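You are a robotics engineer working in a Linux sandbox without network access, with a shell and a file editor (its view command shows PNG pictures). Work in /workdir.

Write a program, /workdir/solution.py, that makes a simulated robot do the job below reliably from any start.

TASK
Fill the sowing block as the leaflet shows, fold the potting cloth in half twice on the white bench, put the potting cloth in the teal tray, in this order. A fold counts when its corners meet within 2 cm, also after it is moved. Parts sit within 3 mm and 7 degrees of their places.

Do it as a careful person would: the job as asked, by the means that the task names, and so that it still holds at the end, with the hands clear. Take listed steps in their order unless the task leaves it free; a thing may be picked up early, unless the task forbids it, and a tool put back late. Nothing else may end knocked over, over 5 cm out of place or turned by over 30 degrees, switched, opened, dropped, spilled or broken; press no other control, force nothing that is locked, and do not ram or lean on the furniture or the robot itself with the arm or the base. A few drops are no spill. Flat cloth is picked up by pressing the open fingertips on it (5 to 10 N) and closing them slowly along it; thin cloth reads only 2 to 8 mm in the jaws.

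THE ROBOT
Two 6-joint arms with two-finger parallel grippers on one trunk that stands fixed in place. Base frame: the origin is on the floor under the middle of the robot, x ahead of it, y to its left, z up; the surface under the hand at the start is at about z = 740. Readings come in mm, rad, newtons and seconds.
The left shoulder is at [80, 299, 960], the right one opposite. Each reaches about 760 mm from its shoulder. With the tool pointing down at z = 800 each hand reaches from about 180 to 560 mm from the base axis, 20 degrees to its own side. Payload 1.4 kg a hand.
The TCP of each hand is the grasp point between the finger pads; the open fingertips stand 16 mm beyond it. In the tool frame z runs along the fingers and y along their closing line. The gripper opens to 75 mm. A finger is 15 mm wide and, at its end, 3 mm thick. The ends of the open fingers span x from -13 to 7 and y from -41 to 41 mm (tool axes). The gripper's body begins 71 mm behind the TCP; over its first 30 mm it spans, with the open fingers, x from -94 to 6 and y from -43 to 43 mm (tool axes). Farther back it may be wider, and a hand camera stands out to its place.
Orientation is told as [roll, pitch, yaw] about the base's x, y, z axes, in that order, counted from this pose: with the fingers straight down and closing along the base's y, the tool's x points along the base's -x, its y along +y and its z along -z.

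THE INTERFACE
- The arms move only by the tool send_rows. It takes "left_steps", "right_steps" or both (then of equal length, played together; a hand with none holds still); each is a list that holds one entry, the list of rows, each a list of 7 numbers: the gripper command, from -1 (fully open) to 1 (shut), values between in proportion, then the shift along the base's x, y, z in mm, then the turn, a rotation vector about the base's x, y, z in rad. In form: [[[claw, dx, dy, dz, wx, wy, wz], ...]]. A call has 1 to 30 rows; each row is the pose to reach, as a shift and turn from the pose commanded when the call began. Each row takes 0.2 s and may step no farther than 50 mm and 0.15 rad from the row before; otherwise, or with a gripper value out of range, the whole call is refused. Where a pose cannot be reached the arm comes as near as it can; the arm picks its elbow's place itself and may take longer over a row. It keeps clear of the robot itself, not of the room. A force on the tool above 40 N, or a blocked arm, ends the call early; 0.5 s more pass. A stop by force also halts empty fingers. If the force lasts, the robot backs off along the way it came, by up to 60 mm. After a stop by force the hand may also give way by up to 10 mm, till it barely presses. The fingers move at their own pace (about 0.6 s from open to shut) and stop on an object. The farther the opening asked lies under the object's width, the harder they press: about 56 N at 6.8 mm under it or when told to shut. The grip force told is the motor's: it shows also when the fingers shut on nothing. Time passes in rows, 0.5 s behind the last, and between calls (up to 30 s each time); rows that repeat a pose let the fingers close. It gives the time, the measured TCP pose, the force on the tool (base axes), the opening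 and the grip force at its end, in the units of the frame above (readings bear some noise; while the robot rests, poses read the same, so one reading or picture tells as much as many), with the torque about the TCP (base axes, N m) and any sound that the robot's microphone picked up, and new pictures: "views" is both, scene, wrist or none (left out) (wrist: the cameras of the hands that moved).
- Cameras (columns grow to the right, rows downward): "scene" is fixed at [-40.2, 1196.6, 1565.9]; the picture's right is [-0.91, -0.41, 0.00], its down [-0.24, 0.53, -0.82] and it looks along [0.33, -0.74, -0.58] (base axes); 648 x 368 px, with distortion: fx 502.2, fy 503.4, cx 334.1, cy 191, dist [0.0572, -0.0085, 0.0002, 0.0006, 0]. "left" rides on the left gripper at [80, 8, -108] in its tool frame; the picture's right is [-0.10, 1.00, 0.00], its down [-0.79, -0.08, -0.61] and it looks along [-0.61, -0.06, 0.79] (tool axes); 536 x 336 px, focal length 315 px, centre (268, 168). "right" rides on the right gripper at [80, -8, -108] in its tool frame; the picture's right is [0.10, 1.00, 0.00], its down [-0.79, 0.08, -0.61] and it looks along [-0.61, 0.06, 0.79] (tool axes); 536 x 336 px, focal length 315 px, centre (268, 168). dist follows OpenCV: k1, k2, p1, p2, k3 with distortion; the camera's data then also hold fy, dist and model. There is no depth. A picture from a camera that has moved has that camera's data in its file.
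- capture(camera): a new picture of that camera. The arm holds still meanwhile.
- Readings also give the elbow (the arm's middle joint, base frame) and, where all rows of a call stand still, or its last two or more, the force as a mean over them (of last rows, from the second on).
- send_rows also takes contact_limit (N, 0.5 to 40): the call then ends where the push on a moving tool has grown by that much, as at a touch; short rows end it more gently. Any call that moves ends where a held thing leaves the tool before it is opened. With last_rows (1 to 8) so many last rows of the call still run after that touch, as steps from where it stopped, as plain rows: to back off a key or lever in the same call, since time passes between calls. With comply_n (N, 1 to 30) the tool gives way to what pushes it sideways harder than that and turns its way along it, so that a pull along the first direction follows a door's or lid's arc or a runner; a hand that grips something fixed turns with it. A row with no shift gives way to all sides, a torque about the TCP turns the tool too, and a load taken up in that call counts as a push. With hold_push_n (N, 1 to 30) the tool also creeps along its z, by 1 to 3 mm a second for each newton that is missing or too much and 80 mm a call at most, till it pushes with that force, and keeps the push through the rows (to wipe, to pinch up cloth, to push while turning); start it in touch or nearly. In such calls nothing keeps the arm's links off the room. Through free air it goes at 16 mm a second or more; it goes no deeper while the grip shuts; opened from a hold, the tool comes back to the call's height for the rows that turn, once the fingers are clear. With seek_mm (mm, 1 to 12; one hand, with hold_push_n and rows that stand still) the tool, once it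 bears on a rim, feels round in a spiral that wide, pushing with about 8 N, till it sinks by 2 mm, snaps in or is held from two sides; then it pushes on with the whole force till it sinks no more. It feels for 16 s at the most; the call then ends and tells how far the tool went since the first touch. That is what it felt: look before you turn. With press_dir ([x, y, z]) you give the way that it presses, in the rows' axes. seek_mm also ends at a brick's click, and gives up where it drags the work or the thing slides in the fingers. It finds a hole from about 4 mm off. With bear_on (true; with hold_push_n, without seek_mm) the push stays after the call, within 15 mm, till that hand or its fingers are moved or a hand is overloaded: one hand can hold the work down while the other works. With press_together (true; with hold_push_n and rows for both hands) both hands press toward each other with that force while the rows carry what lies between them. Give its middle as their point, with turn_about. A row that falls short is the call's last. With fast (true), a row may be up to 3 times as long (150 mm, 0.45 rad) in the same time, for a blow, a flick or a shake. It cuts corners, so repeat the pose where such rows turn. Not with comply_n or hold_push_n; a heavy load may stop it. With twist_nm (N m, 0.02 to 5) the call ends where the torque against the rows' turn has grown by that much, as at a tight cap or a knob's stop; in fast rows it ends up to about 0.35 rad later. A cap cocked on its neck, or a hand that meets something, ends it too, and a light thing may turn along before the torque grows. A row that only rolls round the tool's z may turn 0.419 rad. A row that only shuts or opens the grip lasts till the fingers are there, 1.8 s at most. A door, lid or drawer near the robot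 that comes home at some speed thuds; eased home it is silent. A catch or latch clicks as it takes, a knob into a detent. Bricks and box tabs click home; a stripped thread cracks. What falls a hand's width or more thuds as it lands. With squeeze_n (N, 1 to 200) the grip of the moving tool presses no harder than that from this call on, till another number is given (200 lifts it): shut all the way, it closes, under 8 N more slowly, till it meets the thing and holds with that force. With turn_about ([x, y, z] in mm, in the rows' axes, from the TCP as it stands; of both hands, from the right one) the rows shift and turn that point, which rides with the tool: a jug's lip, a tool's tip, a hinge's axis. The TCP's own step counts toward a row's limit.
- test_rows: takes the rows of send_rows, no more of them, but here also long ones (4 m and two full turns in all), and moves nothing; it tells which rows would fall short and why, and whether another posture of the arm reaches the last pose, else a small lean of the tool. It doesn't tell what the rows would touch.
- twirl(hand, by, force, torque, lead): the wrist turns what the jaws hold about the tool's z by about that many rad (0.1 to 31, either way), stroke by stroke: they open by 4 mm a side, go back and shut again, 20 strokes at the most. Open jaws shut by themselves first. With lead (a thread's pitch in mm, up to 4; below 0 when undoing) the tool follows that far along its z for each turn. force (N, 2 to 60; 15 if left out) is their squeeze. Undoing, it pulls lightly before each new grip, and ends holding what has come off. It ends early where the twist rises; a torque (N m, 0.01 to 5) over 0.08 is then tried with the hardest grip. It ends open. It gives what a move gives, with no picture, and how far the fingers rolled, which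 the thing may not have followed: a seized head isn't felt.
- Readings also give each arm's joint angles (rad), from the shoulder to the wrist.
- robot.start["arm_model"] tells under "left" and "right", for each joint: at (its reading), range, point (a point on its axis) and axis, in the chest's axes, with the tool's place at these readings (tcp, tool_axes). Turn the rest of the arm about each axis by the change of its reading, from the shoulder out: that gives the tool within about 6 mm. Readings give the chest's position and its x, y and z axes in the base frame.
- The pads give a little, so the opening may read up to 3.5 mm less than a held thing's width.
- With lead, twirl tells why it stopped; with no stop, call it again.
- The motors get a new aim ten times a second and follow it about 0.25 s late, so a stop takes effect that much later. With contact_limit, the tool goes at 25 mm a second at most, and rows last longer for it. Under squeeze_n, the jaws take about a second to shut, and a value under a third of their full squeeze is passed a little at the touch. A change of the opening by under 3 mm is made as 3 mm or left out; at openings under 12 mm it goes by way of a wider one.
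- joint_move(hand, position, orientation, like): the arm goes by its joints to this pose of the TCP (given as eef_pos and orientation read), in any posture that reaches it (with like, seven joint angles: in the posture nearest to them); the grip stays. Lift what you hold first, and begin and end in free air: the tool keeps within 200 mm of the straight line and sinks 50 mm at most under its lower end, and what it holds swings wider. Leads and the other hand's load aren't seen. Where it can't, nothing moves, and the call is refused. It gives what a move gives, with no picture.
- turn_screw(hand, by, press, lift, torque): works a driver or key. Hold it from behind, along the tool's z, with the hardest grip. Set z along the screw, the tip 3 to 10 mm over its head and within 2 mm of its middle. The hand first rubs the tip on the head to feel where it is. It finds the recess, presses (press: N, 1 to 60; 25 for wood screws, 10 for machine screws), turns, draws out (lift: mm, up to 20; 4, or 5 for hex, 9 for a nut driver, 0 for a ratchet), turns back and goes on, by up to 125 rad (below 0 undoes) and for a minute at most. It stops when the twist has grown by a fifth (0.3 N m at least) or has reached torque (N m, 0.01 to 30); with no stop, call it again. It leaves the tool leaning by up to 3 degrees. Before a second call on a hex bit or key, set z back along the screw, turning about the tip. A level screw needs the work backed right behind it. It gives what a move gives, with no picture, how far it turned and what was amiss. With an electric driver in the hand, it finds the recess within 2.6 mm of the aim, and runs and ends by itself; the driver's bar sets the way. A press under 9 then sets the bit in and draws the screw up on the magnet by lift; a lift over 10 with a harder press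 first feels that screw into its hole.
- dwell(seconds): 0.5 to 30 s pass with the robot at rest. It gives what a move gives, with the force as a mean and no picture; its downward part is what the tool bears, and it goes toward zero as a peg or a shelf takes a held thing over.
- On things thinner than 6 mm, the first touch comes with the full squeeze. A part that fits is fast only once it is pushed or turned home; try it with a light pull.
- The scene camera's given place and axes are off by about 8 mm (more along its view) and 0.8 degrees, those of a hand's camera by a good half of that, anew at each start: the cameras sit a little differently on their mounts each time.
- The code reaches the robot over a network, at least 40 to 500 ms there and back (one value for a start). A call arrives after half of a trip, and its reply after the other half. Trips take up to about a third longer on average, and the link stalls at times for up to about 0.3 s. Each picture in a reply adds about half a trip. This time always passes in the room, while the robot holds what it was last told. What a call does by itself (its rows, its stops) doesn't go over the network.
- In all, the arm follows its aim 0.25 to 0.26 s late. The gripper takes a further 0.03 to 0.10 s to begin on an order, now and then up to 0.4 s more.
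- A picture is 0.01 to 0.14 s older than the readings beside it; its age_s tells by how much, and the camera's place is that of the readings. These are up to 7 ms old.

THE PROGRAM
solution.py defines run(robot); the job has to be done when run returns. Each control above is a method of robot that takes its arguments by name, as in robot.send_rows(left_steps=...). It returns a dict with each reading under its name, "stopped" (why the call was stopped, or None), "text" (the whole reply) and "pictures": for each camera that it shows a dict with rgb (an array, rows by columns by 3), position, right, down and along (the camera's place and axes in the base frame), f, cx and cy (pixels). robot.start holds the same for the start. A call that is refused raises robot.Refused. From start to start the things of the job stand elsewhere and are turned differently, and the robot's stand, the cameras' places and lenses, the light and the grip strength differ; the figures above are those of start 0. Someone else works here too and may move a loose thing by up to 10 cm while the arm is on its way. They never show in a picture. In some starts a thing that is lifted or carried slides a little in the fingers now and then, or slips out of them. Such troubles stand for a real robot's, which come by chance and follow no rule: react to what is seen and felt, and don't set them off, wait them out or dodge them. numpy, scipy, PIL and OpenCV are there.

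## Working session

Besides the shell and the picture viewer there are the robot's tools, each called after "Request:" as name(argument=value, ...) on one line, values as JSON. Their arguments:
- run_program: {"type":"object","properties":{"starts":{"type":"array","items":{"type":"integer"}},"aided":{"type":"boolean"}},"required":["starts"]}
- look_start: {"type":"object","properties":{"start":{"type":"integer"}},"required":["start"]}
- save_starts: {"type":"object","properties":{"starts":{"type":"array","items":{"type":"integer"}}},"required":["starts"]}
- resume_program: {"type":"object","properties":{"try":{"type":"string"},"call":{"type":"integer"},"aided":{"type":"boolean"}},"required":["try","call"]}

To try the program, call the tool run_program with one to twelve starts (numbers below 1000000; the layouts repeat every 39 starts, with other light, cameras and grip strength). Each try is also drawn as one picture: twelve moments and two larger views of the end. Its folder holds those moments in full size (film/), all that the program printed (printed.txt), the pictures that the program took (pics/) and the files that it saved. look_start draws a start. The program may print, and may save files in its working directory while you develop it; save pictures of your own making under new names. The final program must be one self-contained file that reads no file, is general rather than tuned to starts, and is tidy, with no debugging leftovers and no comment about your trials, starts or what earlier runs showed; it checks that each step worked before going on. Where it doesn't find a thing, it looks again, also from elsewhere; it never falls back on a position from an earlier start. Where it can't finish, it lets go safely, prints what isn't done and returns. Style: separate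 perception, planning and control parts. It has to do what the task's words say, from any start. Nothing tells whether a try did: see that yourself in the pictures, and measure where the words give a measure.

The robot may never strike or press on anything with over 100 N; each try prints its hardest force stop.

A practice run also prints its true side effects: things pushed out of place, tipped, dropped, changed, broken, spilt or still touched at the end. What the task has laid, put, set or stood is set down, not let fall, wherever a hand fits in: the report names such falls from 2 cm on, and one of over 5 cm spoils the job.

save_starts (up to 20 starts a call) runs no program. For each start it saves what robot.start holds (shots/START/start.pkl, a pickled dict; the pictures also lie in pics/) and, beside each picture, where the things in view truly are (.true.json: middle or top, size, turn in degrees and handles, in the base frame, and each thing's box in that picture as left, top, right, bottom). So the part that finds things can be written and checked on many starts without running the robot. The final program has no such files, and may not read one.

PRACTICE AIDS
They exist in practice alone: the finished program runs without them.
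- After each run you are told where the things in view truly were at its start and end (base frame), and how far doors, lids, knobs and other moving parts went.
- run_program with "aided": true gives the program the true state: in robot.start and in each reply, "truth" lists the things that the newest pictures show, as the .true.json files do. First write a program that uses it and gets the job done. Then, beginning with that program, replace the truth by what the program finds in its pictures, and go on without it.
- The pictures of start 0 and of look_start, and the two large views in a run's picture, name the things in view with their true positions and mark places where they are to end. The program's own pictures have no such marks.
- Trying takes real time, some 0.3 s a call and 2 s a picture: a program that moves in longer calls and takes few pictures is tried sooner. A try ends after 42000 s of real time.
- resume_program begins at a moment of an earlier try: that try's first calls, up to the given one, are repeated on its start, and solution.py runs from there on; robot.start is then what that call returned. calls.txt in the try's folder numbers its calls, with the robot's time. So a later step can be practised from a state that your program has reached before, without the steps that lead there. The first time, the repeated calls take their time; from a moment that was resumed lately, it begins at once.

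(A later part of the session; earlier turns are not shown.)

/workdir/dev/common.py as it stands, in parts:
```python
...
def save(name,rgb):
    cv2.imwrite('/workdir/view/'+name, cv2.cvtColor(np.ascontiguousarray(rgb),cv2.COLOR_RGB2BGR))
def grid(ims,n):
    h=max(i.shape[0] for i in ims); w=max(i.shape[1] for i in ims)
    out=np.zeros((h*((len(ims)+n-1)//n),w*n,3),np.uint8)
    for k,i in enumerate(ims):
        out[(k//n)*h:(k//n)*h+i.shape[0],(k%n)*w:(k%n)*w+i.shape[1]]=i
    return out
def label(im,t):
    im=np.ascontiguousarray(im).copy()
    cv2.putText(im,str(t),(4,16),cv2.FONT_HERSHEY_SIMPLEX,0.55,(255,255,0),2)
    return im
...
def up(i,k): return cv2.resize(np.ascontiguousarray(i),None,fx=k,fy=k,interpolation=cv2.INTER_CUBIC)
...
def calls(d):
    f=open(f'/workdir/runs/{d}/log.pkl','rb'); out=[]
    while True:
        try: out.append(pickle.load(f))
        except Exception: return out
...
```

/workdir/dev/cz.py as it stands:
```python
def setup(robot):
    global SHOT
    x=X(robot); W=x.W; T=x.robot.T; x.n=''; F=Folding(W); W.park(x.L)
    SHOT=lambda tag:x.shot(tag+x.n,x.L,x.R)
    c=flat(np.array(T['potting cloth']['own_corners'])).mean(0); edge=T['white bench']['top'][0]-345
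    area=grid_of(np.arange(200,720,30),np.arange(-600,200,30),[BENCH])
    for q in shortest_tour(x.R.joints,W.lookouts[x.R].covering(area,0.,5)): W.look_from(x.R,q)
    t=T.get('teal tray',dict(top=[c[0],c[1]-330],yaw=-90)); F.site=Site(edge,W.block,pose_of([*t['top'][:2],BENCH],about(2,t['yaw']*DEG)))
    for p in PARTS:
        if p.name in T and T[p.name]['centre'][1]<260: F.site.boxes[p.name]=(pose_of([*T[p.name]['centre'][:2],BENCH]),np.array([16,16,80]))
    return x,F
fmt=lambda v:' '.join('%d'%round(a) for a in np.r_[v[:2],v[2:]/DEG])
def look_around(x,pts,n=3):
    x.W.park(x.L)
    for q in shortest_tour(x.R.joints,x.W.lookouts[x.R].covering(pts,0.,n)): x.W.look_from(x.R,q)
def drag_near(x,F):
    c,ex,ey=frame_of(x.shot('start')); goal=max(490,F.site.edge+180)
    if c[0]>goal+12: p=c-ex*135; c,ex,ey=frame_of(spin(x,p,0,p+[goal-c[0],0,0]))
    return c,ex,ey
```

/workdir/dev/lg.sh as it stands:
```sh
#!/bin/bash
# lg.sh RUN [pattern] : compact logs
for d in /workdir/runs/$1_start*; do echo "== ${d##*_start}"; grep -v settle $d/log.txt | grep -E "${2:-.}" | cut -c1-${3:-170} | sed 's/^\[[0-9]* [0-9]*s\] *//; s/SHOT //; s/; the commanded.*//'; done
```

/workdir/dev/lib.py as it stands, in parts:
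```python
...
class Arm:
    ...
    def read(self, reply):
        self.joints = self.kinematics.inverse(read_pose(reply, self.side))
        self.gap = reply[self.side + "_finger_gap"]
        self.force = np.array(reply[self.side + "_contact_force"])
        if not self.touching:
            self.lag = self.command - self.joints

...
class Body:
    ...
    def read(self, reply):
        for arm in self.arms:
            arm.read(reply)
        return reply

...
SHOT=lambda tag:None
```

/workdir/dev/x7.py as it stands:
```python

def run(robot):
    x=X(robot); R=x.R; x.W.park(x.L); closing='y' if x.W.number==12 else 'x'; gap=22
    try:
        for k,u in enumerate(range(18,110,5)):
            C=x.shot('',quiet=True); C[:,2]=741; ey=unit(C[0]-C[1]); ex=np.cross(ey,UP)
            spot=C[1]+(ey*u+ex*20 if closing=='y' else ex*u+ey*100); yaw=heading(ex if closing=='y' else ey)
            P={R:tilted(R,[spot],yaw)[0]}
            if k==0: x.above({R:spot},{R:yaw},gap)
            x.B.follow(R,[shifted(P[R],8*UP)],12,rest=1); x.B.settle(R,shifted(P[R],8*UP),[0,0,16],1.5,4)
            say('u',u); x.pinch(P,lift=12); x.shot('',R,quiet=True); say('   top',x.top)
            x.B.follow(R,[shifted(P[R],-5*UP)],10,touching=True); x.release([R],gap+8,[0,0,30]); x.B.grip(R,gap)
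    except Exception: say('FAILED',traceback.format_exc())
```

```bash
cd /workdir && dev/lg.sh 042 'RESULT|STOP|SHOT (hang|gripped)' 190
```

```text
== 11
RESULT {'f': (1, -2), 'i': (28, 18), 'h': 'AC'}
RESULT O start 0 at 453 -91 3 | -172,163 -171,-160 172,-166 170,158
hang 63 206,101,33 206,-223,40 213,-227,39 220,94,40 top 209 g 2.1 2.1
RESULT S fold 9 at 348 -64 -180 | 85,-168 82,156 81,159 77,-164
RESULT S slid 9 at 443 11 -103 | 82,-167 81,157 80,160 74,-163
RESULT S slid 10 at 433 -5 -92 | 86,-164 80,157 79,160 77,-161
hang 151 507,-70,39 532,-54,40 530,-55,36 510,-61,36 top 202 g 3.1 4.4
RESULT P fold 19 at 381 9 1 | 70,-92 76,-76 80,-76 74,-80
RESULT P slid 19 at 514 -196 106 | 71,-96 78,-81 81,-81 76,-84
gripped 222 586,-98,1 569,-96,6 568,-92,3 573,-96,2 top 31 g 25.2 5.7
RESULT P tray 19 at 514 -193 107 | 70,-96 77,-81 81,-81 76,-85
gripped 256 584,-85,1 566,-83,6 566,-79,3 571,-83,2 top 33 g 25.2 4.2
RESULT P tray 17 at 596 -443 95 | 78,-91 80,-75 84,-76 83,-79
== 13
RESULT {'f': (0, -3), 'i': (28, 15), 'h': 'IA'}
RESULT O start 0 at 557 -46 6 | -171,162 -171,-161 171,-167 171,156
RESULT O slid 0 at 469 -46 -1 | -172,164 -171,-159 172,-164 172,158
hang 82 239,125,33 233,-198,41 247,-201,40 253,119,41 top 209 g 2.0 2.1
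RESULT S fold 11 at 380 -40 178 | 86,-168 80,156 77,159 76,-164
RESULT S slid 11 at 484 -3 -93 | 88,-165 81,158 78,161 78,-163
hang 148 500,-74,36 532,-56,39 525,-58,33 503,-66,33 top 202 g 2.6 2.9
RESULT P fold 20 at 378 8 1 | 69,-87 78,-75 82,-72 79,-75
RESULT P slid 18 at 517 -118 122 | 69,-89 78,-76 81,-75 79,-77
gripped 221 545,5,1 528,2,5 526,8,1 530,7,1 top 37 g 24.7 8.1
RESULT P tray 19 at 509 -100 124 | 68,-88 75,-74 81,-75 78,-77
gripped 256 542,9,1 527,2,6 521,12,1 526,11,1 top 36 g 24.7 3.2
RESULT P tray 23 at 608 -363 89 | 69,-91 68,-72 82,-73 80,-79
== 133
RESULT {'f': (1, -2), 'i': (22, 20), 'h': 'DE'}
RESULT O start 0 at 375 -90 6 | -170,165 -173,-159 169,-168 172,156
hang 66 206,110,36 203,-213,40 208,-217,39 230,100,46 top 209 g 2.2 2.0
RESULT S fold 13 at 347 -57 -178 | 88,-167 83,157 80,159 75,-164
RESULT S slid 12 at 412 17 -110 | 78,-164 81,160 78,162 67,-160
RESULT S slid 13 at 415 -15 -95 | 87,-163 83,156 80,158 75,-161
STOP stopped in row 3 (left hand): the held thing left the tool
hang 159 511,-88,33 540,-74,34 537,-72,30 518,-83,31 top 195 g 1.8 6.2
RESULT P fold 18 at 398 -5 9 | 69,-92 78,-82 81,-77 79,-77
RESULT P slid 19 at 516 -233 87 | 73,-88 81,-77 84,-73 82,-73
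gripped 232 607,-159,1 589,-154,6 588,-145,2 589,-148,1 top 39 g 25.0 3.2
RESULT P tray 23 at 516 -232 88 | 76,-89 80,-71 88,-69 86,-70
RESULT P slid 23 at 518 -233 88 | 77,-86 82,-69 90,-66 88,-67
RESULT P slid 23 at 517 -233 88 | 77,-86 82,-69 90,-66 88,-66
RESULT P slid 24 at 516 -233 89 | 76,-88 81,-72 90,-69 87,-69
RESULT P slid 22 at 517 -232 88 | 76,-86 81,-72 88,-68 86,-67
RESULT P slid 22 at 514 -230 92 | 68,-94 73,-81 81,-76 79,-75
RESULT P slid 22 at 516 -227 86 | 72,-88 77,-80 85,-71 83,-68
RESULT P slid 22 at 517 -227 86 | 72,-86 78,-79 85,-70 83,-66
RESULT FAILED n.py", line 2255, in run
== 16
RESULT {'f': (0, -3), 'i': (28, 13), 'h': 'AB'}
RESULT O start 0 at 374 -91 6 | -170,165 -171,-159 171,-167 173,157
hang 61 204,107,36 208,-216,40 215,-219,39 222,99,44 top 208 g 2.2 1.9
RESULT S fold 13 at 347 -52 -179 | 89,-166 82,157 78,160 77,-162
RESULT S slid 13 at 411 1 -103 | 84,-165 83,158 79,161 72,-162
RESULT S slid 13 at 405 19 -99 | 90,-162 84,156 80,159 77,-159
STOP stopped in row 5 (left hand): the held thing left the tool
hang 157 492,-80,38 528,-75,44 517,-66,30 502,-80,33 top 196 g 1.9 2.4
RESULT P fold 34 at 383 20 -7 | 57,-100 72,-86 82,-77 73,-87
RESULT P slid 34 at 529 -229 83 | 59,-92 76,-77 85,-69 76,-78
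RESULT P slid 33 at 529 -224 85 | 59,-92 75,-77 84,-71 75,-79
RESULT P slid 34 at 530 -223 87 | 54,-93 73,-79 80,-72 72,-81
gripped 291 626,-171,1 612,-154,6 605,-145,1 614,-153,1 top 35 g 25.1 2.7
RESULT P tray 33 at 530 -223 88 | 56,-94 72,-79 81,-72 73,-81
gripped 327 626,-171,1 612,-155,6 605,-146,2 614,-153,1 top 35 g 25.1 3.2
RESULT P tray 29 at 499 -466 76 | 68,-97 77,-80 84,-73 81,-85
== 172
RESULT {'f': (0, -1), 'i': (22, 16), 'h': 'EF'}
RESULT O start 0 at 373 -92 6 | -169,166 -171,-158 171,-167 173,157
hang 62 206,110,37 208,-213,40 214,-218,41 226,100,45 top 209 g 2.3 2.3
RESULT S fold 12 at 347 -54 -179 | 87,-169 84,154 76,161 77,-163
RESULT S slid 12 at 413 13 -110 | 78,-166 83,157 75,163 68,-159
RESULT S slid 14 at 411 -19 -96 | 90,-164 82,156 76,162 78,-158
STOP stopped in row 5 (right hand): the held thing left the tool
hang 153 486,-92,40 541,-74,49 516,-73,32 493,-84,35 top 199 g 1.9 3.0
RESULT P fold 34 at 381 -3 0 | 67,-100 75,-82 85,-70 78,-82
RESULT P slid 34 at 516 -238 87 | 75,-93 84,-75 91,-63 86,-76
RESULT P slid 34 at 522 -224 89 | 70,-99 80,-79 86,-69 80,-80
gripped 256 622,-155,1 603,-145,6 593,-138,1 604,-144,1 top 35 g 25.1 2.7
RESULT P tray 34 at 522 -224 88 | 72,-97 81,-78 88,-68 82,-79
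gripped 290 620,-150,1 601,-140,6 590,-133,1 601,-139,1 top 36 g 25.1 3.0
RESULT P tray 31 at 510 -468 72 | 77,-95 81,-75 88,-66 84,-78
== 211
RESULT {'f': (0, -1), 'i': (28, 20), 'h': 'FG'}
RESULT O start 0 at 373 -91 6 | -169,164 -171,-159 171,-167 173,156
hang 63 204,110,37 203,-214,38 207,-218,38 227,99,45 top 208 g 2.1 2.1
RESULT S fold 14 at 349 -55 -179 | 90,-167 82,157 79,159 77,-163
RESULT S slid 13 at 416 9 -108 | 81,-164 81,161 80,163 68,-160
RESULT S slid 14 at 413 -16 -95 | 88,-162 83,157 81,159 75,-159
STOP stopped in row 4 (left hand): the held thing left the tool
hang 155 492,-71,35 523,-70,45 523,-65,30 492,-67,32 top 199 g 2.1 2.7
RESULT P fold 23 at 378 8 5 | 64,-95 74,-83 82,-82 76,-81
RESULT P slid 22 at 528 -220 76 | 67,-91 77,-77 84,-76 79,-76
gripped 227 631,-170,1 620,-158,7 620,-151,1 618,-156,1 top 25 g 25.1 4.3
RESULT P tray 21 at 528 -216 79 | 65,-91 75,-79 82,-78 77,-77
gripped 262 633,-169,1 615,-156,6 615,-148,1 621,-155,1 top 28 g 25.1 3.4
RESULT P tray 28 at 481 -467 92 | 69,-101 77,-80 84,-78 82,-86
== 250
RESULT {'f': (0, -3), 'i': (34, 15), 'h': 'GI'}
RESULT O start 0 at 374 -92 6 | -170,165 -172,-159 171,-166 172,158
hang 107 198,109,37 204,-214,40 213,-216,40 217,102,44 top 209 g 2.1 2.1
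RESULT S fold 11 at 347 -55 -179 | 87,-167 82,157 78,159 77,-163
RESULT S slid 11 at 411 1 -104 | 83,-165 82,158 78,161 73,-162
RESULT S slid 12 at 408 16 -100 | 86,-164 82,156 80,158 76,-161
STOP stopped in row 5 (right hand): the held thing left the tool
hang 201 497,-73,34 520,-62,35 519,-71,31 502,-64,32 top 194 g 1.8 3.2
RESULT P fold 16 at 392 24 -3 | 73,-86 78,-77 81,-80 76,-70
RESULT P slid 15 at 513 -235 91 | 71,-89 78,-81 80,-83 75,-74
RESULT P slid 14 at 517 -230 89 | 71,-87 77,-81 80,-82 74,-73
RESULT P slid 16 at 515 -229 88 | 70,-88 76,-81 80,-82 74,-72
RESULT P slid 15 at 515 -230 88 | 71,-87 76,-81 80,-82 74,-73
RESULT P slid 15 at 516 -229 88 | 71,-88 76,-82 79,-83 73,-73
RESULT P slid 15 at 515 -230 88 | 71,-88 77,-82 80,-83 74,-73
RESULT P slid 15 at 515 -230 87 | 71,-87 76,-82 79,-82 74,-73
RESULT FAILED   self.put_away()
== 55
RESULT {'f': (0, -3), 'i': (28, 17), 'h': 'BC'}
RESULT O start 0 at 374 -91 6 | -170,165 -172,-159 170,-167 172,157
hang 63 203,109,37 203,-214,38 208,-217,38 224,100,44 top 208 g 2.0 2.0
RESULT S fold 11 at 347 -54 -179 | 86,-167 83,157 78,160 76,-163
RESULT S slid 11 at 412 2 -104 | 83,-165 82,158 79,161 73,-162
RESULT S slid 12 at 408 17 -100 | 89,-163 82,156 81,158 78,-160
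STOP stopped in row 2 (left hand): the held thing left the tool
hang 158 492,-71,36 528,-69,45 530,-62,34 498,-59,33 top 197 g 2.5 2.5
RESULT P fold 23 at 393 29 -5 | 66,-84 77,-86 84,-76 76,-63
RESULT P slid 24 at 522 -230 87 | 68,-80 81,-83 87,-73 78,-59
RESULT P slid 24 at 522 -230 88 | 66,-82 79,-85 84,-75 77,-61
RESULT P slid 24 at 520 -229 87 | 67,-81 79,-85 85,-76 77,-61
RESULT P slid 24 at 520 -231 88 | 67,-83 80,-85 86,-76 78,-62
RESULT P slid 24 at 519 -230 87 | 67,-83 80,-86 86,-77 78,-62
RESULT P slid 24 at 520 -232 90 | 66,-85 78,-88 85,-79 78,-64
RESULT P slid 24 at 518 -230 85 | 68,-83 80,-86 86,-77 79,-62
RESULT FAILED   self.put_away()
== 94
RESULT {'f': (1, -2), 'i': (28, 16), 'h': 'CD'}
RESULT O start 0 at 375 -91 6 | -171,165 -173,-159 169,-167 172,157
hang 61 209,109,36 207,-214,43 213,-218,42 223,102,44 top 211 g 1.9 2.2
RESULT S fold 15 at 347 -52 -179 | 90,-166 83,157 80,160 75,-163
RESULT S slid 15 at 414 5 -104 | 85,-165 84,159 81,161 71,-161
RESULT S slid 16 at 413 -15 -94 | 89,-165 84,153 81,155 74,-162
STOP stopped in row 4 (left hand): the held thing left the tool
hang 155 492,-102,35 523,-68,43 520,-79,34 495,-93,33 top 197 g 1.9 3.8
RESULT P fold 34 at 370 -15 -2 | 77,-90 81,-57 86,-68 81,-78
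RESULT P slid 33 at 523 -226 86 | 74,-92 80,-61 83,-70 79,-81
RESULT P slid 33 at 522 -226 86 | 73,-93 80,-61 84,-71 79,-81
RESULT P slid 33 at 523 -226 86 | 73,-93 80,-61 83,-71 78,-81
RESULT P slid 34 at 522 -225 86 | 72,-94 79,-62 83,-72 77,-83
gripped 324 619,-154,1 587,-147,6 597,-143,4 608,-148,3 top 27 g 25.0 8.0
RESULT P tray 33 at 523 -221 87 | 72,-92 78,-60 83,-70 77,-81
gripped 359 619,-152,1 585,-152,7 595,-141,4 607,-146,2 top 30 g 25.0 2.9
RESULT P tray 33 at 495 -474 82 | 81,-93 68,-63 85,-67 82,-80
```

```bash
cd /workdir && wc dev/log.txt && tail -30 dev/log.txt | cut -c1-250; ls runs | sed 's/_start.*//' | uniq -c | tail -25 | tr '\n' ' '; cat src/64_press.py; python dev/t50.py 042
```

```text
0 0 0 dev/log.txt
      1 017       6 018       3 019       6 020       6 021       6 022       2 023       5 024       2 025       7 026       3 027       4 028       5 029       6 030       4 031       5 032       5 033       6 035       6 036       6 037       2 038       1 039       6 040       6 041       9 042 

class Press:
    """Fingertips that bear on cloth with a set force, from tool poses on it."""

    def __init__(self, body, tools, force):
        self.body, self.force = body, force
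        above = {arm: shifted(tool, 10 * UP) for arm, tool in tools.items()}
        body.follow_all({arm: [tool] for arm, tool in above.items()}, 18, rest=1)
        for arm, tool in above.items():
            body.settle(arm, tool, Hand.TIP * UP, 1.0, 4)
        body.follow_all({arm: [tool] for arm, tool in tools.items()}, 6, touching=True)
        self.joints = {arm: arm.wanted for arm in tools}
        self.bear(force, rest=2)

    def bear(self, force, gaps=None, rest=0):
        ways = {arm: np.linspace(arm.wanted, joints + arm.bearing(joints, force), 6)[1:] for arm, joints in self.joints.items()}
        self.body.play(ways, gaps, rest, touching=True)

    def slide(self, arm, tools, gap=None):
        """Take the cloth along through closely spaced tool poses."""
        way = arm.rig.joints_for(tools)
        way += self.joints[arm] - way[0]
        done = self.body.play({arm: way + arm.bearing(way, self.force)}, None if gap is None else {arm: gap}, rest=2, touching=True)
        self.joints[arm] = way[-1] if done else arm.joints
        return done

    def pinch(self):
        """Shut the fingers slowly. The cloth shifts in them as it buckles, which may end a call; then they go on."""
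        for _ in range(4):
            count = max(1, int(min(arm.opening for arm in self.joints) / 7))
            ways = {arm: np.tile(joints + arm.bearing(joints, self.force), (count, 1)) for arm, joints in self.joints.items()}
            if self.body.play(ways, dict.fromkeys(ways, 0.0), rest=3, touching=True, squeeze_n=200):
                break
            self.bear(self.force, {arm: arm.gap for arm in ways}, rest=1)

    def ease(self):
        self.bear(0.0)
 11 -164,-12 -160,-3 157,-7 160,-6|-147,-12 -141,-7 138,-3 141,-2|147,-11 150,-2 146,4 150,3   |136,-19 141,-7 143,-3 147,-3  123
 13 -164,-10 -161,0 159,-8 162,-5|-145,-12 -142,-4 140,-2 142,0|147,-8 150,0 144,10 150,8    |134,-15 144,-3 143,-2 147,1   124
133 -158,-17 -156,-5 160,-6 163,-3|-143,-26 -143,-14 142,-12 146,-10|150,-18 152,-13 149,-6 153,-4|137,-30 147,-15 146,-19 149,-16 126
 16 -157,-18 -154,-5 160,-9 164,-5|-143,-18 -144,-6 141,-11 146,-10|144,-19 149,-19 138,-13 152,-5|122,-33 139,-20 138,-19 148,-11 117
172 -160,-16 -153,-4 161,-4 166,2|-143,-18 -140,-8 141,-9 145,-5|142,-15 147,-8 133,0 150,2   |129,-40 141,-23 137,-23 148,-12 124
211 -157,-22 -154,-8 162,-8 164,-6|-141,-9 -144,0 141,-5 145,-2 |147,-11 150,-7 137,-11 152,-6|133,-32 144,-17 142,-19 150,-17 114
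250 -161,-10 -158,1 159,-6 161,-4|-142,-18 -140,-9 143,-7 145,-9|148,-12 150,-3 147,0 151,-9  |140,-21 143,-6 145,-12 149,-15 114
 55 -159,-20 -156,-9 159,-6 161,-5|-142,-18 -142,-5 141,-6 145,-4|146,-13 149,0 137,-9 148,-2  |132,-9 142,13 141,-10 151,-1  116
 94 -161,-16 -158,-1 157,-8 159,-6|-142,-15 -141,-2 141,10 144,2|147,-14 149,-5 139,21 148,10 |140,-20 144,-7 144,15 148,2   123
```

```bash
cd /workdir && cat dev/t49.py dev/t50.py; cat dev/x5.py | head -60; cat src/10_things.py | sed -n 1,200p
```

```text
"""t49.py RUN_startN TAG[:cam]... : pictures taken at SHOT tags (cam l/r/s), side by side for several runs given as a,b"""
from common import *; import re,sys
ims=[]; tags=sys.argv[2:]
for run in sys.argv[1].split(','):
    log=open(f'/workdir/runs/{run}/log.txt').read(); L=calls(run)
    for t in tags:
        tag,cam=t.split(':'); k=-1
        if tag[-1].isdigit(): tag,k=tag[:-1],int(tag[-1])-1
        m=[m for m in re.finditer(r'SHOT (\S+) (\d+) (.*) top',log) if m.group(1)==tag][k]; n=int(m.group(2))
        if cam=='s':
            p=L[n][2]['pictures']['scene']; C=np.array([eval(q) for q in m.group(3).split()],float).mean(0)+[0,0,770]; r=[x for x in L[:n] if 'right_eef_pos' in x[2]][-1][2]
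            if tag in('pinched','hang','laid','gripped','in'): C=(C+np.r_[r['right_eef_pos']])/2
            v=C-p['position']; u=(p['cx']+p['f']*(v@p['right'])/(v@p['along']),p['cy']+p['f']*(v@p['down'])/(v@p['along'])); im=up(cv2.getRectSubPix(p['rgb'],(134,84),u),3)
        else: im=cv2.resize(L[n+(1 if cam=='l' else 2)][2]['pictures']['left' if cam=='l' else 'right']['rgb'][::-1,::-1].copy(),(402,252),interpolation=cv2.INTER_AREA)
        ims.append(label(im,run.replace('_start','/')+' '+t))
save('a.png',grid(ims,min(4,len(tags)) if len(tags)>1 else 4))
"""t50.py RUN: fold 2 stage by stage, corners relative to the open-edge hand (x toward the far end, y toward the tube)"""
from t38 import *; import re,sys,glob
for d in sorted(glob.glob(f'/workdir/runs/{sys.argv[1]}_start*')):
    run=d.split('/')[-1]; log=open(d+'/log.txt').read(); L=calls(run); c=pickle.load(open(d+'/cal.pkl','rb')); st=L[0][2]; rigs={}
    for s in('left','right'): rigs[s]=Rig(st,s); rigs[s].errors,rigs[s].mount=c['rigs'][s]
    sh=list(re.finditer(r'SHOT (\S+) (\d+) (.*) top',log)); ks=[i for i,m in enumerate(sh) if m.group(1)=='pinched']
    if len(ks)<2: continue
    k=ks[-1]; out=[]; F=None
    for i in (k,k-1,k+1,k+2):
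        n=int(sh[i].group(2)); r=L[n-1][2]; C=np.array([t for t in L[n][2].get('truth',r['truth']) if t['name']=='potting cloth'][0]['own_corners'])
        if i!=k-1: a,b=(apply(rigs[s].tool(rigs[s].kinematics.inverse(read_pose(r,s))),[0,0,16]) for s in('left','right')); F=pose_of(b*[1,1,0]+740*UP,about(2,heading(a-b)-np.pi/2))
        D=apply(np.linalg.inv(F),C)
        if i==k+1: D[:,0]=b[2]-740-D[:,2]
        out.append(' '.join('%d,%d'%tuple(np.round(p[:2])) for p in D[[0,3,1,2]]))
    print(run[9:].rjust(3),'|'.join(out[j].ljust(29) for j in (1,0,2,3)),'%.0f'%np.linalg.norm(a-b))
def run(robot):
    x=X(robot)
    try:
        C=slay(x); x.overview('end',C.mean(0)+[80,0,0])
    except Exception: say('FAILED',traceback.format_exc())


# ======================================================================================================
# The things: hand, block and parts
# ======================================================================================================

BENCH = 740.0
TRUNK_MIDDLE, TRUNK_HALF = np.array([0.0, 0.0, 827.0]), np.array([160.0, 430.0, 33.0])


def line_points(start, end, step):
    """Points along a line, away from its ends, and its direction at each."""
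    start, end = np.asarray(start, float), np.asarray(end, float)
    count = max(2, int(np.linalg.norm(end - start) / step))
    shares = np.arange(1, count + 1)[:, None] / (count + 1)
    return start + (end - start) * shares, np.tile(unit(end - start), (count, 1))


def box_distance(points, half):
    """Distance from points to a box around the origin; below zero inside."""
    beyond = np.abs(points) - half
    return np.linalg.norm(np.maximum(beyond, 0), axis=-1) + np.minimum(beyond.max(-1), 0)


def joined(pieces):
    return tuple(np.concatenate(column) for column in zip(*pieces))


class Hand:
    """The gripper's shape in the tool frame."""

    OPEN = 75.0
    TIP = 16.0
    FINGER_OUTLINE = np.array([[6.4, 23, -50], [6, 7.2, -11.3], [5.9, 2.4, 16], [5, 0, 16], [-5.2, 0, 16],
                               [-17.2, 0, 2.9], [-40.7, 0, -33]])

    @classmethod
    def outline(cls, gap):
        corners = [(cls.FINGER_OUTLINE + [0, gap / 2, 0]) * [1, side, 1] for side in (1, -1)]
        return joined(line_points(a, b, 2.5) for finger in corners for a, b in zip(finger, finger[1:]))

    @classmethod
    def hulls(cls, gap):
        """Convex pieces that together cover what the hand's own camera sees of it."""
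        tip = [[6, 0, 16], [6, 2.4, 16], [-5.2, 0, 16], [-17.2, 0, 2.9], [6, 7.2, -11.3], [6, 0, -11.3], [-27, 0, -12]]
        root = [[6, 7.2, -11.3], [6, 0, -11.3], [-27, 0, -12], [6.4, 23, -50], [6.4, 24, -70], [6, 0, -70], [-65, 0, -70]]
        plate = grid_of([8, -30], [-70, 70], [-63, -75])
        return [(np.array(piece) + [0, gap / 2, 0]) * [1, side, 1] for piece in (tip, root) for side in (1, -1)] + [plate]

    @classmethod
    def balls(cls, gap):
        """Rows of x, y, z and radius that fill the fingers, the body and the camera."""
        rows = []
        for z in (14.5, 9, 2, -6, -15, -25, -36, -48, -58):
            back = np.interp(z, [-47, -33, -14, 4, 16], [-88, -58, -38, -19, -7])
            radius = np.interp(z, [-50, -11, 16], [23, 7.2, 2.6]) / 2
            for x in np.linspace(back + radius, 6 - radius, int((6 - back) / (4 + radius)) + 1):
                rows += [[x, side * (gap / 2 + radius), z, radius] for side in (1, -1)]
        rows += [[x, y, -77, 15] for x in (-82, -57, -32, -7) for y in (-42, -14, 14, 42)]
        rows += [[x, 0, -122, 9] for x in (0, 18, 36, 54, 72)]
        return np.array(rows + [[90, 0, -122, 24], [-44, 0, -115, 36], [-44, 0, -185, 70]])

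    @classmethod
    def on_tips(cls, tips, axes):
        """Tool poses with the fingers' ends over the given points and their lowest corner at that height."""
        corners = apply(pose_of(np.zeros(3), axes), grid_of([-5.2, 5.9], [-4, 4], [0]))
        return pose_of(tips - axes[..., 2] * cls.TIP - corners[..., 2].min(-1)[..., None] * UP, axes)


class Block:
    """The sowing block. Its frame lies in the middle of its top, with y toward the colour marks."""

    HALF = np.array([128.0, 58.0])
    HEIGHT = 28.0
    TOP = BENCH + HEIGHT
    CHAMFER = 1.2
    HOLE_DEPTH = 18.0
    HOLES = np.array([[x, y, 0.0] for y in (30, -30) for x in (-102, -51, 0, 51, 102)])
    BORES = np.array([24, 24, 24, 24, 24, 38, 32, 28, 31, 26]) / 2
    CORNERS = np.c_[HALF * [[-1, -1], [1, -1], [1, 1], [-1, 1]], np.zeros(4)]

    @classmethod
    def outline(cls, eye):
        """The edges seen from a point: points and directions."""
        pieces = []
        for a, b in zip(cls.CORNERS, np.roll(cls.CORNERS, -1, 0)):
            pieces.append(line_points(a, b, 4))
            if (eye - a) @ np.cross(b - a, UP) > 0:
                pieces.append(line_points(a - cls.HEIGHT * UP, b - cls.HEIGHT * UP, 4))
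        for hole in cls.HOLES[:5]:
            mark = hole + [[-12, 16.5, 0.2], [12, 16.5, 0.2], [12, 25, 0.2], [-12, 25, 0.2]]
            pieces += [line_points(a, b, 3) for a, b in zip(mark, np.roll(mark, -1, 0))]
        turns = about(2, np.arange(32) * np.pi / 16)
        for hole, bore in zip(cls.HOLES, cls.BORES):
            inner = hole + turns[..., 0] * bore - cls.CHAMFER * UP
            covered = ((eye - inner) * turns[..., 0]).sum(1) > (eye - inner)[:, 2]
            pieces.append((np.where(covered[:, None], hole + turns[..., 0] * (bore + cls.CHAMFER), inner), turns[..., 1]))
        return joined(pieces)

    @classmethod
    def hull(cls):
        return np.r_[cls.CORNERS, cls.CORNERS - cls.HEIGHT * UP]

    @classmethod
    def distance(cls, points):
        """Distance from points in the block's frame to its body."""
        return box_distance(points + cls.HEIGHT / 2 * UP, np.r_[cls.HALF, cls.HEIGHT / 2])


class Outline:
    """A level rectangle by half its size, with five stations on each side from +x round to -y; bulges move them outward."""

    def __init__(self, half, bulges=0.0):
        self.half = np.array(half, float)
        self.normals = np.repeat(about(2, np.arange(4) * np.pi / 2)[..., 0], 5, 0)
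        along = np.cross(UP, self.normals) * np.tile([-0.9, -0.45, 0, 0.45, 0.9], 4)[:, None]
        self.points = (self.normals + along) * np.r_[half, 0] + self.normals * np.reshape(bulges, (-1, 1))


class Cloth:
    """The potting cloth with its wavy hem: open, folded once and folded twice. The last fold lies at -x of its frame."""

    TOP = BENCH + 1
    OPEN = Outline([171, 162], [[1, 0, 7, 2, 1], [-5, -12, -8, -7, 0], [1, -10, -6, -6, 2], [-1, -1, 8, 5, 5]])
    STRIP = Outline([84, 162])
    PACKET = Outline([81, 85])


class Tray:
    """The teal tray. Its frame lies on the bench under its middle."""

    INNER = np.array([107.0, 117.0])
    OUTER = Outline(INNER + 4)
    FLOOR, RIM = BENCH + 4, BENCH + 25


def frame_at(position, yaw):
    """A level pose on the open cloth's top."""
    position = np.asarray(position, float)
    return pose_of(np.concatenate([position[..., :2], np.full(position.shape[:-1] + (1,), Cloth.TOP)], -1), about(2, yaw))


def place_of(frame):
    """The x, y and yaw of a level frame."""
    return np.r_[frame[:2, 3], heading(frame[:3, 0])]
```

```bash
cd /workdir/dev && python t49.py 042_start172,042_start16,042_start11,042_start133 pinched2:l pinched2:r hang2:r hang2:s
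```

```text
(no output)
```

View /workdir/view/a.png

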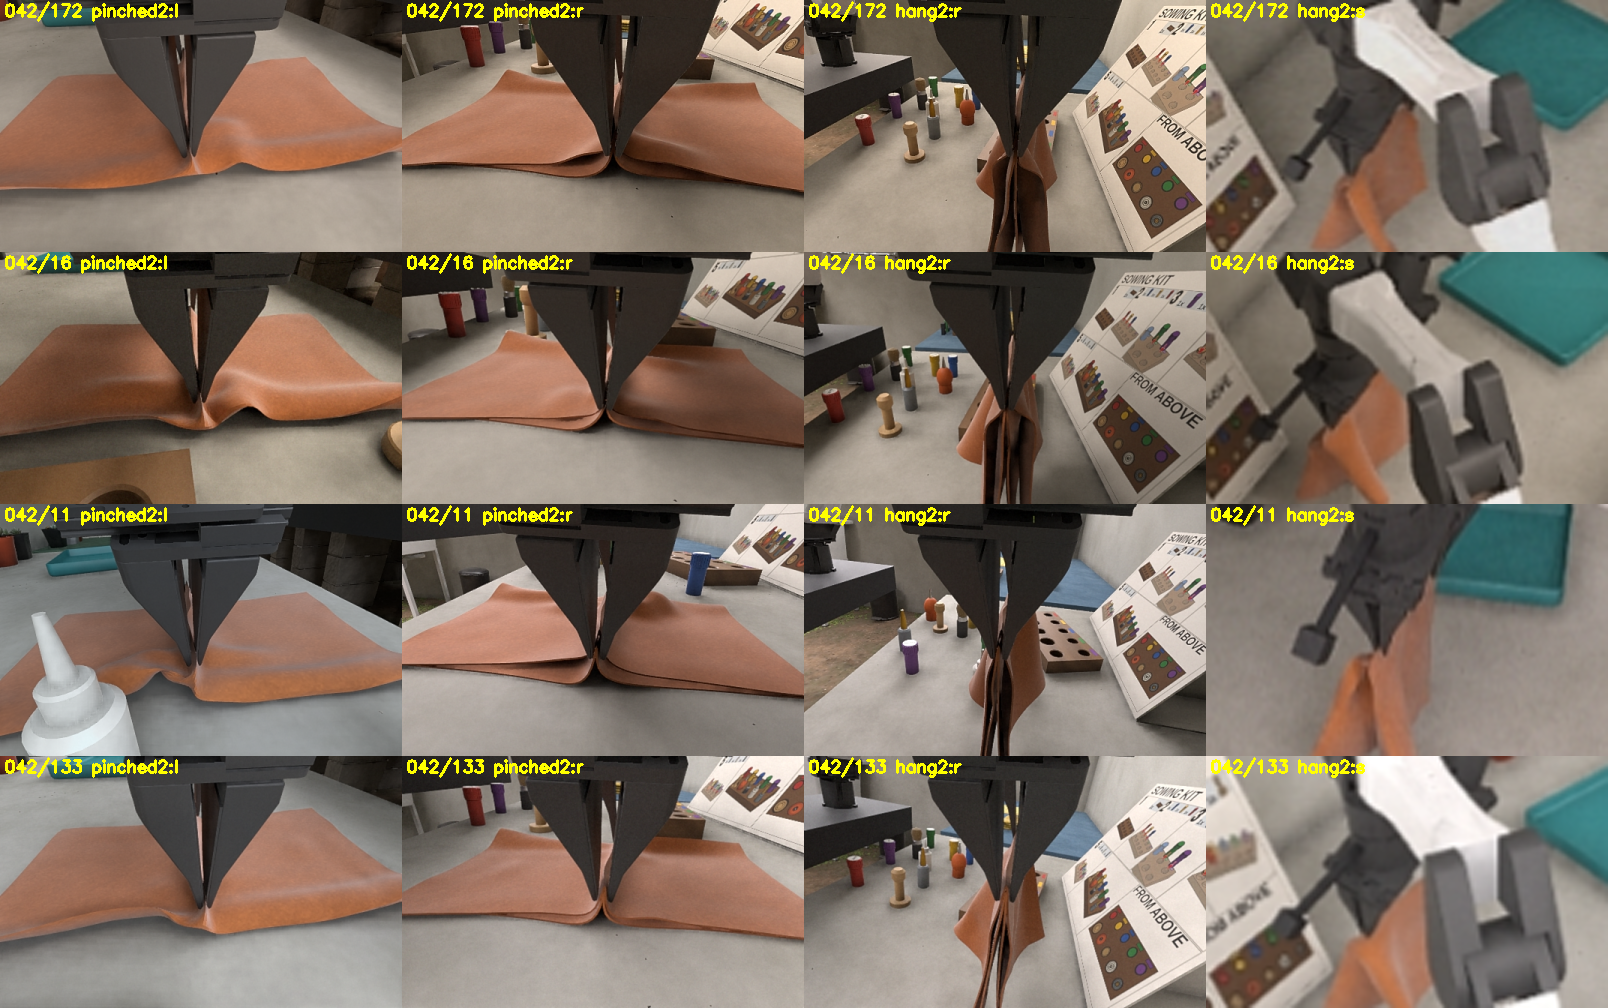

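```bash
cd /workdir/dev && wc -l clothlib.py cx.py cy.py cz.py x7.py x8.py; grep -n -A1 '^def \|^class ' clothlib.py cx.py cy.py cz.py x7.py x8.py | grep -v '^--' | cut -c1-210 | head -120; ls /workdir/runs/030_start*/ | head -20
```

```text
  112 clothlib.py
  196 cx.py
   26 cy.py
   19 cz.py
   13 x7.py
   19 x8.py
  385 total
clothlib.py:2:def Ry(t): return rv([0,-np.radians(t),0])
clothlib.py:3:def need_tilt(K,p,Rf,t0=0):
clothlib.py-4-    for t in range(int(t0),70,2):
clothlib.py:8:def rep(B,tag): 
clothlib.py-9-    C=np.array(B.T['potting cloth']['own_corners']); say(tag,'pairs',(C[0]-C[3]),(C[1]-C[2]),'top',B.T['potting cloth']['top_z'])
clothlib.py:10:def fold1(B,K,mode,gap=36,side=25,edge=10,short=25,hfac=0.8,zend=772,press=18):
clothlib.py-11-    C=np.array(B.T['potting cloth']['own_corners'])[:,:2]
clothlib.py:39:def corners(B): return np.array(B.T['potting cloth']['own_corners'],float)
clothlib.py:40:def follow(B,K,tag,W,Rf,step=20,views='both',gap=0,tmin=0):
clothlib.py-41-    """W: hand -> waypoints; tilt about y as needed"""
clothlib.py:53:def slay1(B,K,xn,gap=36,side=25,edge=10,press=18,zend=768):
clothlib.py-54-    C=corners(B)[:,:2]
clothlib.py:80:def pinch(B,h,g,R,gap,mv,press=18,z0=757):
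clothlib.py-81-    for k,t in enumerate((0,2,-2,4,-4)):
clothlib.py:89:def fold1b(B,K,xf,gap=20,side=15,edge=8,zend=772,short=18):
clothlib.py-90-    C=corners(B)[:,:2]
cx.py:4:def tip_pose(tip,axes):
cx.py-5-    low=(TIPS-[0,0,16])@np.swapaxes(axes,-1,-2)
cx.py:7:def cost_of(arm,poses,gap=20):
cx.py-8-    q=arm.rig.joints_for(poses)
cx.py:10:def tilted(arm,tips,base,axis,liked=0.0,first=None,gap=20):
cx.py-11-    tips=np.array(tips,float); poses=tip_pose(tips[:,None],rot(TILTS[:,None]*axis)@base)
cx.py:23:def bearing(arm,q,force):
cx.py-24-    h=lambda q:apply(arm.kinematics.forward(q),[0,0,16])[...,2]
cx.py:26:def tip_of(arm): return apply(arm.pose,[0,0,16])
cx.py:27:def dense(pts,step):
cx.py-28-    pts=np.array(pts,float); return np.concatenate([np.linspace(a,b,int(np.linalg.norm(b[...,:3]-a[...,:3],axis=-1).max()/step)+2)[1:] for a,b in zip(pts,pts[1:])])
cx.py:29:class X:
cx.py-30-    def __init__(s,robot): s.robot,s.W=begin(robot); s.B=s.W.body; s.L,s.R=s.B.arms; s.base={}; s.angles=(); s.roll=0; s.shut=0; s.opts={}; s.tip={}; s.tilt={}
cx.py:87:def spread(C): return np.linalg.norm(C[:,None]-C,axis=2).max().round()
cx.py:88:def flat(C): return C*[1,1,0]+741*UP
cx.py:89:def spin(x,c,turn,to,press=6,gap=75,arm=None,along=0.0):
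cx.py-90-    a=arm or x.R; x.W.park(x.L if a is x.R else x.R); yaw=along
cx.py:95:def pairs(C): return np.linalg.norm(C[[0,1]]-C[[3,2]],axis=1).round()
cx.py:96:def lift_fold(x,tag,c,ex,half,gaps,length,tau,to,theta=0,endtilt=36,force=12,skim=50,slope=37,tail=20,zend=8,stretch=0,seq=0,rate=7):
cx.py-97-    L,R=x.L,x.R; sg={L:1,R:-1}; ey=np.cross(UP,ex); gap=dict(zip((L,R),gaps))
cx.py:110:def frame_of(C): C=flat(C); ey=unit(C[0]+C[3]-C[1]-C[2]); return C.mean(0),np.cross(ey,UP),ey
cx.py:111:def tray_frame(x):
cx.py-112-    t=x.robot.T['teal tray']; d=about(2,(t['yaw']+np.arange(4)*90)*DEG)[...,0]; k=(d@unit(np.array([.15,-1,0]))).argmax()
cx.py:114:def transfer(x,g,d,high=65,gap=62,force=10,lam=28):
cx.py-115-    """g: where the inner finger goes; d: toward the fold edge"""
cx.py:125:def leaned(axes,d,lam): return rot(np.asarray(lam)[...,None]*np.cross(UP,d))@axes
cx.py:126:def on_inner(g,d,axes,gap,thick):
cx.py-127-    """tool poses with the inner finger's tip on g, thick above the bench"""
cx.py:131:def straddle(x,a,g,d,gap,force=10,thick=3,yaw=None,liked=0,probe=True,rate=5,maxlean=15):
cx.py-132-    yaw=heading(d)-90*DEG*np.sign(d[1]) if yaw is None else yaw
cx.py:150:def relean(x,leans,ds,up):
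cx.py-151-    P={}
cx.py:154:def edge_fold(x,tag,e,ex,length,to,inset=(25,40),gaps=(38,56),width=175,first='R',thick=3,force=10,endtilt=20,skim=50,slope=37,tail=20,zend=12,lean=14,stretch=0,maxlean=15):
cx.py-155-    """e: middle of the open edge, which is on the left"""
cx.py:170:def number(x): return next((k for k,v in FARM.items() if np.abs(np.array(x.robot.start['left_eef_pos'][:2])-v).max()<1.5),x.W.number)
cx.py:171:def edge_at(x,arm,p,d,z=742,span=60):
cx.py-172-    """distance from p along d to the cloth's edge"""
cx.py:177:def roll_tube(x,p,d,delta,z=7):
cx.py-178-    a=x.R; P=x.above({a:p},{a:heading(-d)},75)[a]; P=shifted(P,(z-1)*UP); x.B.follow(a,[P],4,rest=1); x.B.follow(a,[shifted(P,d*delta)],3,rest=2); say('  rolled',(tip_of(a)-p).round())
cx.py:180:def squeeze_in(x,c,ex,apart,by,force=15):
cx.py-181-    ey=np.cross(UP,ex); sg={x.L:1,x.R:-1}
cx.py:185:def fold(x,tag,g,gaps,length,tau,to,way=-1,endtilt=36,force=12,skim=50,slope=37,tail=20,zend=8,rate=7,stretch=0):
cx.py-186-    """g: grip points of left and right"""
cy.py:1:def lay_way(arm,frames,liked,spot,axes,gap=5):
cy.py-2-    """frames: n x (x,y,z,heading)"""
cy.py:11:def fold3(x,tag,spots,yaws,own,gaps,length,trail,to,head,endtilt=36,force=12,skim=50,slope=37,tail=20,zend=8,rate=7,stretch=0):
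cy.py-12-    L,R=x.L,x.R; P={}; c=(spots[L]+spots[R])/2; ey=unit(spots[L]-spots[R]); ex=np.cross(ey,UP); ex*=np.sign(ex@trail); F0=pose_of(c,about(2,heading(ex)))
cy.py:25:def rel(tag,C,head):
cy.py-26-    D=(C-C.mean(0))@about(2,head); say('RESULT',tag,spread(C),' '.join('%d,%d'%tuple(np.round(p[:2])) for p in D))
cz.py:1:def setup(robot):
cz.py-2-    global SHOT
cz.py:13:def look_around(x,pts,n=3):
cz.py-14-    x.W.park(x.L)
cz.py:16:def drag_near(x,F):
cz.py-17-    c,ex,ey=frame_of(x.shot('start')); goal=max(490,F.site.edge+180)
x7.py:2:def run(robot):
x7.py-3-    x=X(robot); R=x.R; x.W.park(x.L); closing='y' if x.W.number==12 else 'x'; gap=22
x8.py:1:def run(robot):
x8.py-2-    x=X(robot); L,R=x.L,x.R; rng=np.random.default_rng(number(x)); out=[]; U=rng.uniform; x.W.park(R); moves=0
/workdir/runs/030_start11/:
calls.txt
film
film.png
log.pkl
log.txt
pics
printed.txt
solution.py

/workdir/runs/030_start12/:
cal.pkl
calls.txt
film
film.png
log.pkl
log.txt
pics
printed.txt
solution.py
```

```bash
cd /workdir/dev && cat > t51.py <<'E'
"""t51.py runs tag:cam... : centre crops of wrist pictures at SHOT tags"""
from common import *; import re,sys
ims=[]; tags=sys.argv[2:]; runs=sys.argv[1].split(','); runs=[r if '_' in r else runs[0].split('_')[0]+'_start'+r for r in runs]
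for t in tags:
    for run in runs:
        log=open(f'/workdir/runs/{run}/log.txt').read(); L=calls(run)
        tag,cam=t.split(':'); k=-1
        if tag[-1].isdigit(): tag,k=tag[:-1],int(tag[-1])-1
        m=[m for m in re.finditer(r'SHOT (\S+) (\d+) (.*) top',log) if m.group(1)==tag][k]; n=int(m.group(2))
        im=L[n+(1 if cam=='l' else 2)][2]['pictures']['left' if cam=='l' else 'right']['rgb'][::-1,::-1][100:336,205:335].copy()
        im=(255*(im/255.)**.6).astype(np.uint8)
        ims.append(label(up(im,2),run.split('start')[1]+' '+t))
save('a.png',grid(ims,len(runs)))
E
python t51.py 042_start172,16,211,55,133,250 pinched2:r hang2:r
```

```text
(no output)
```

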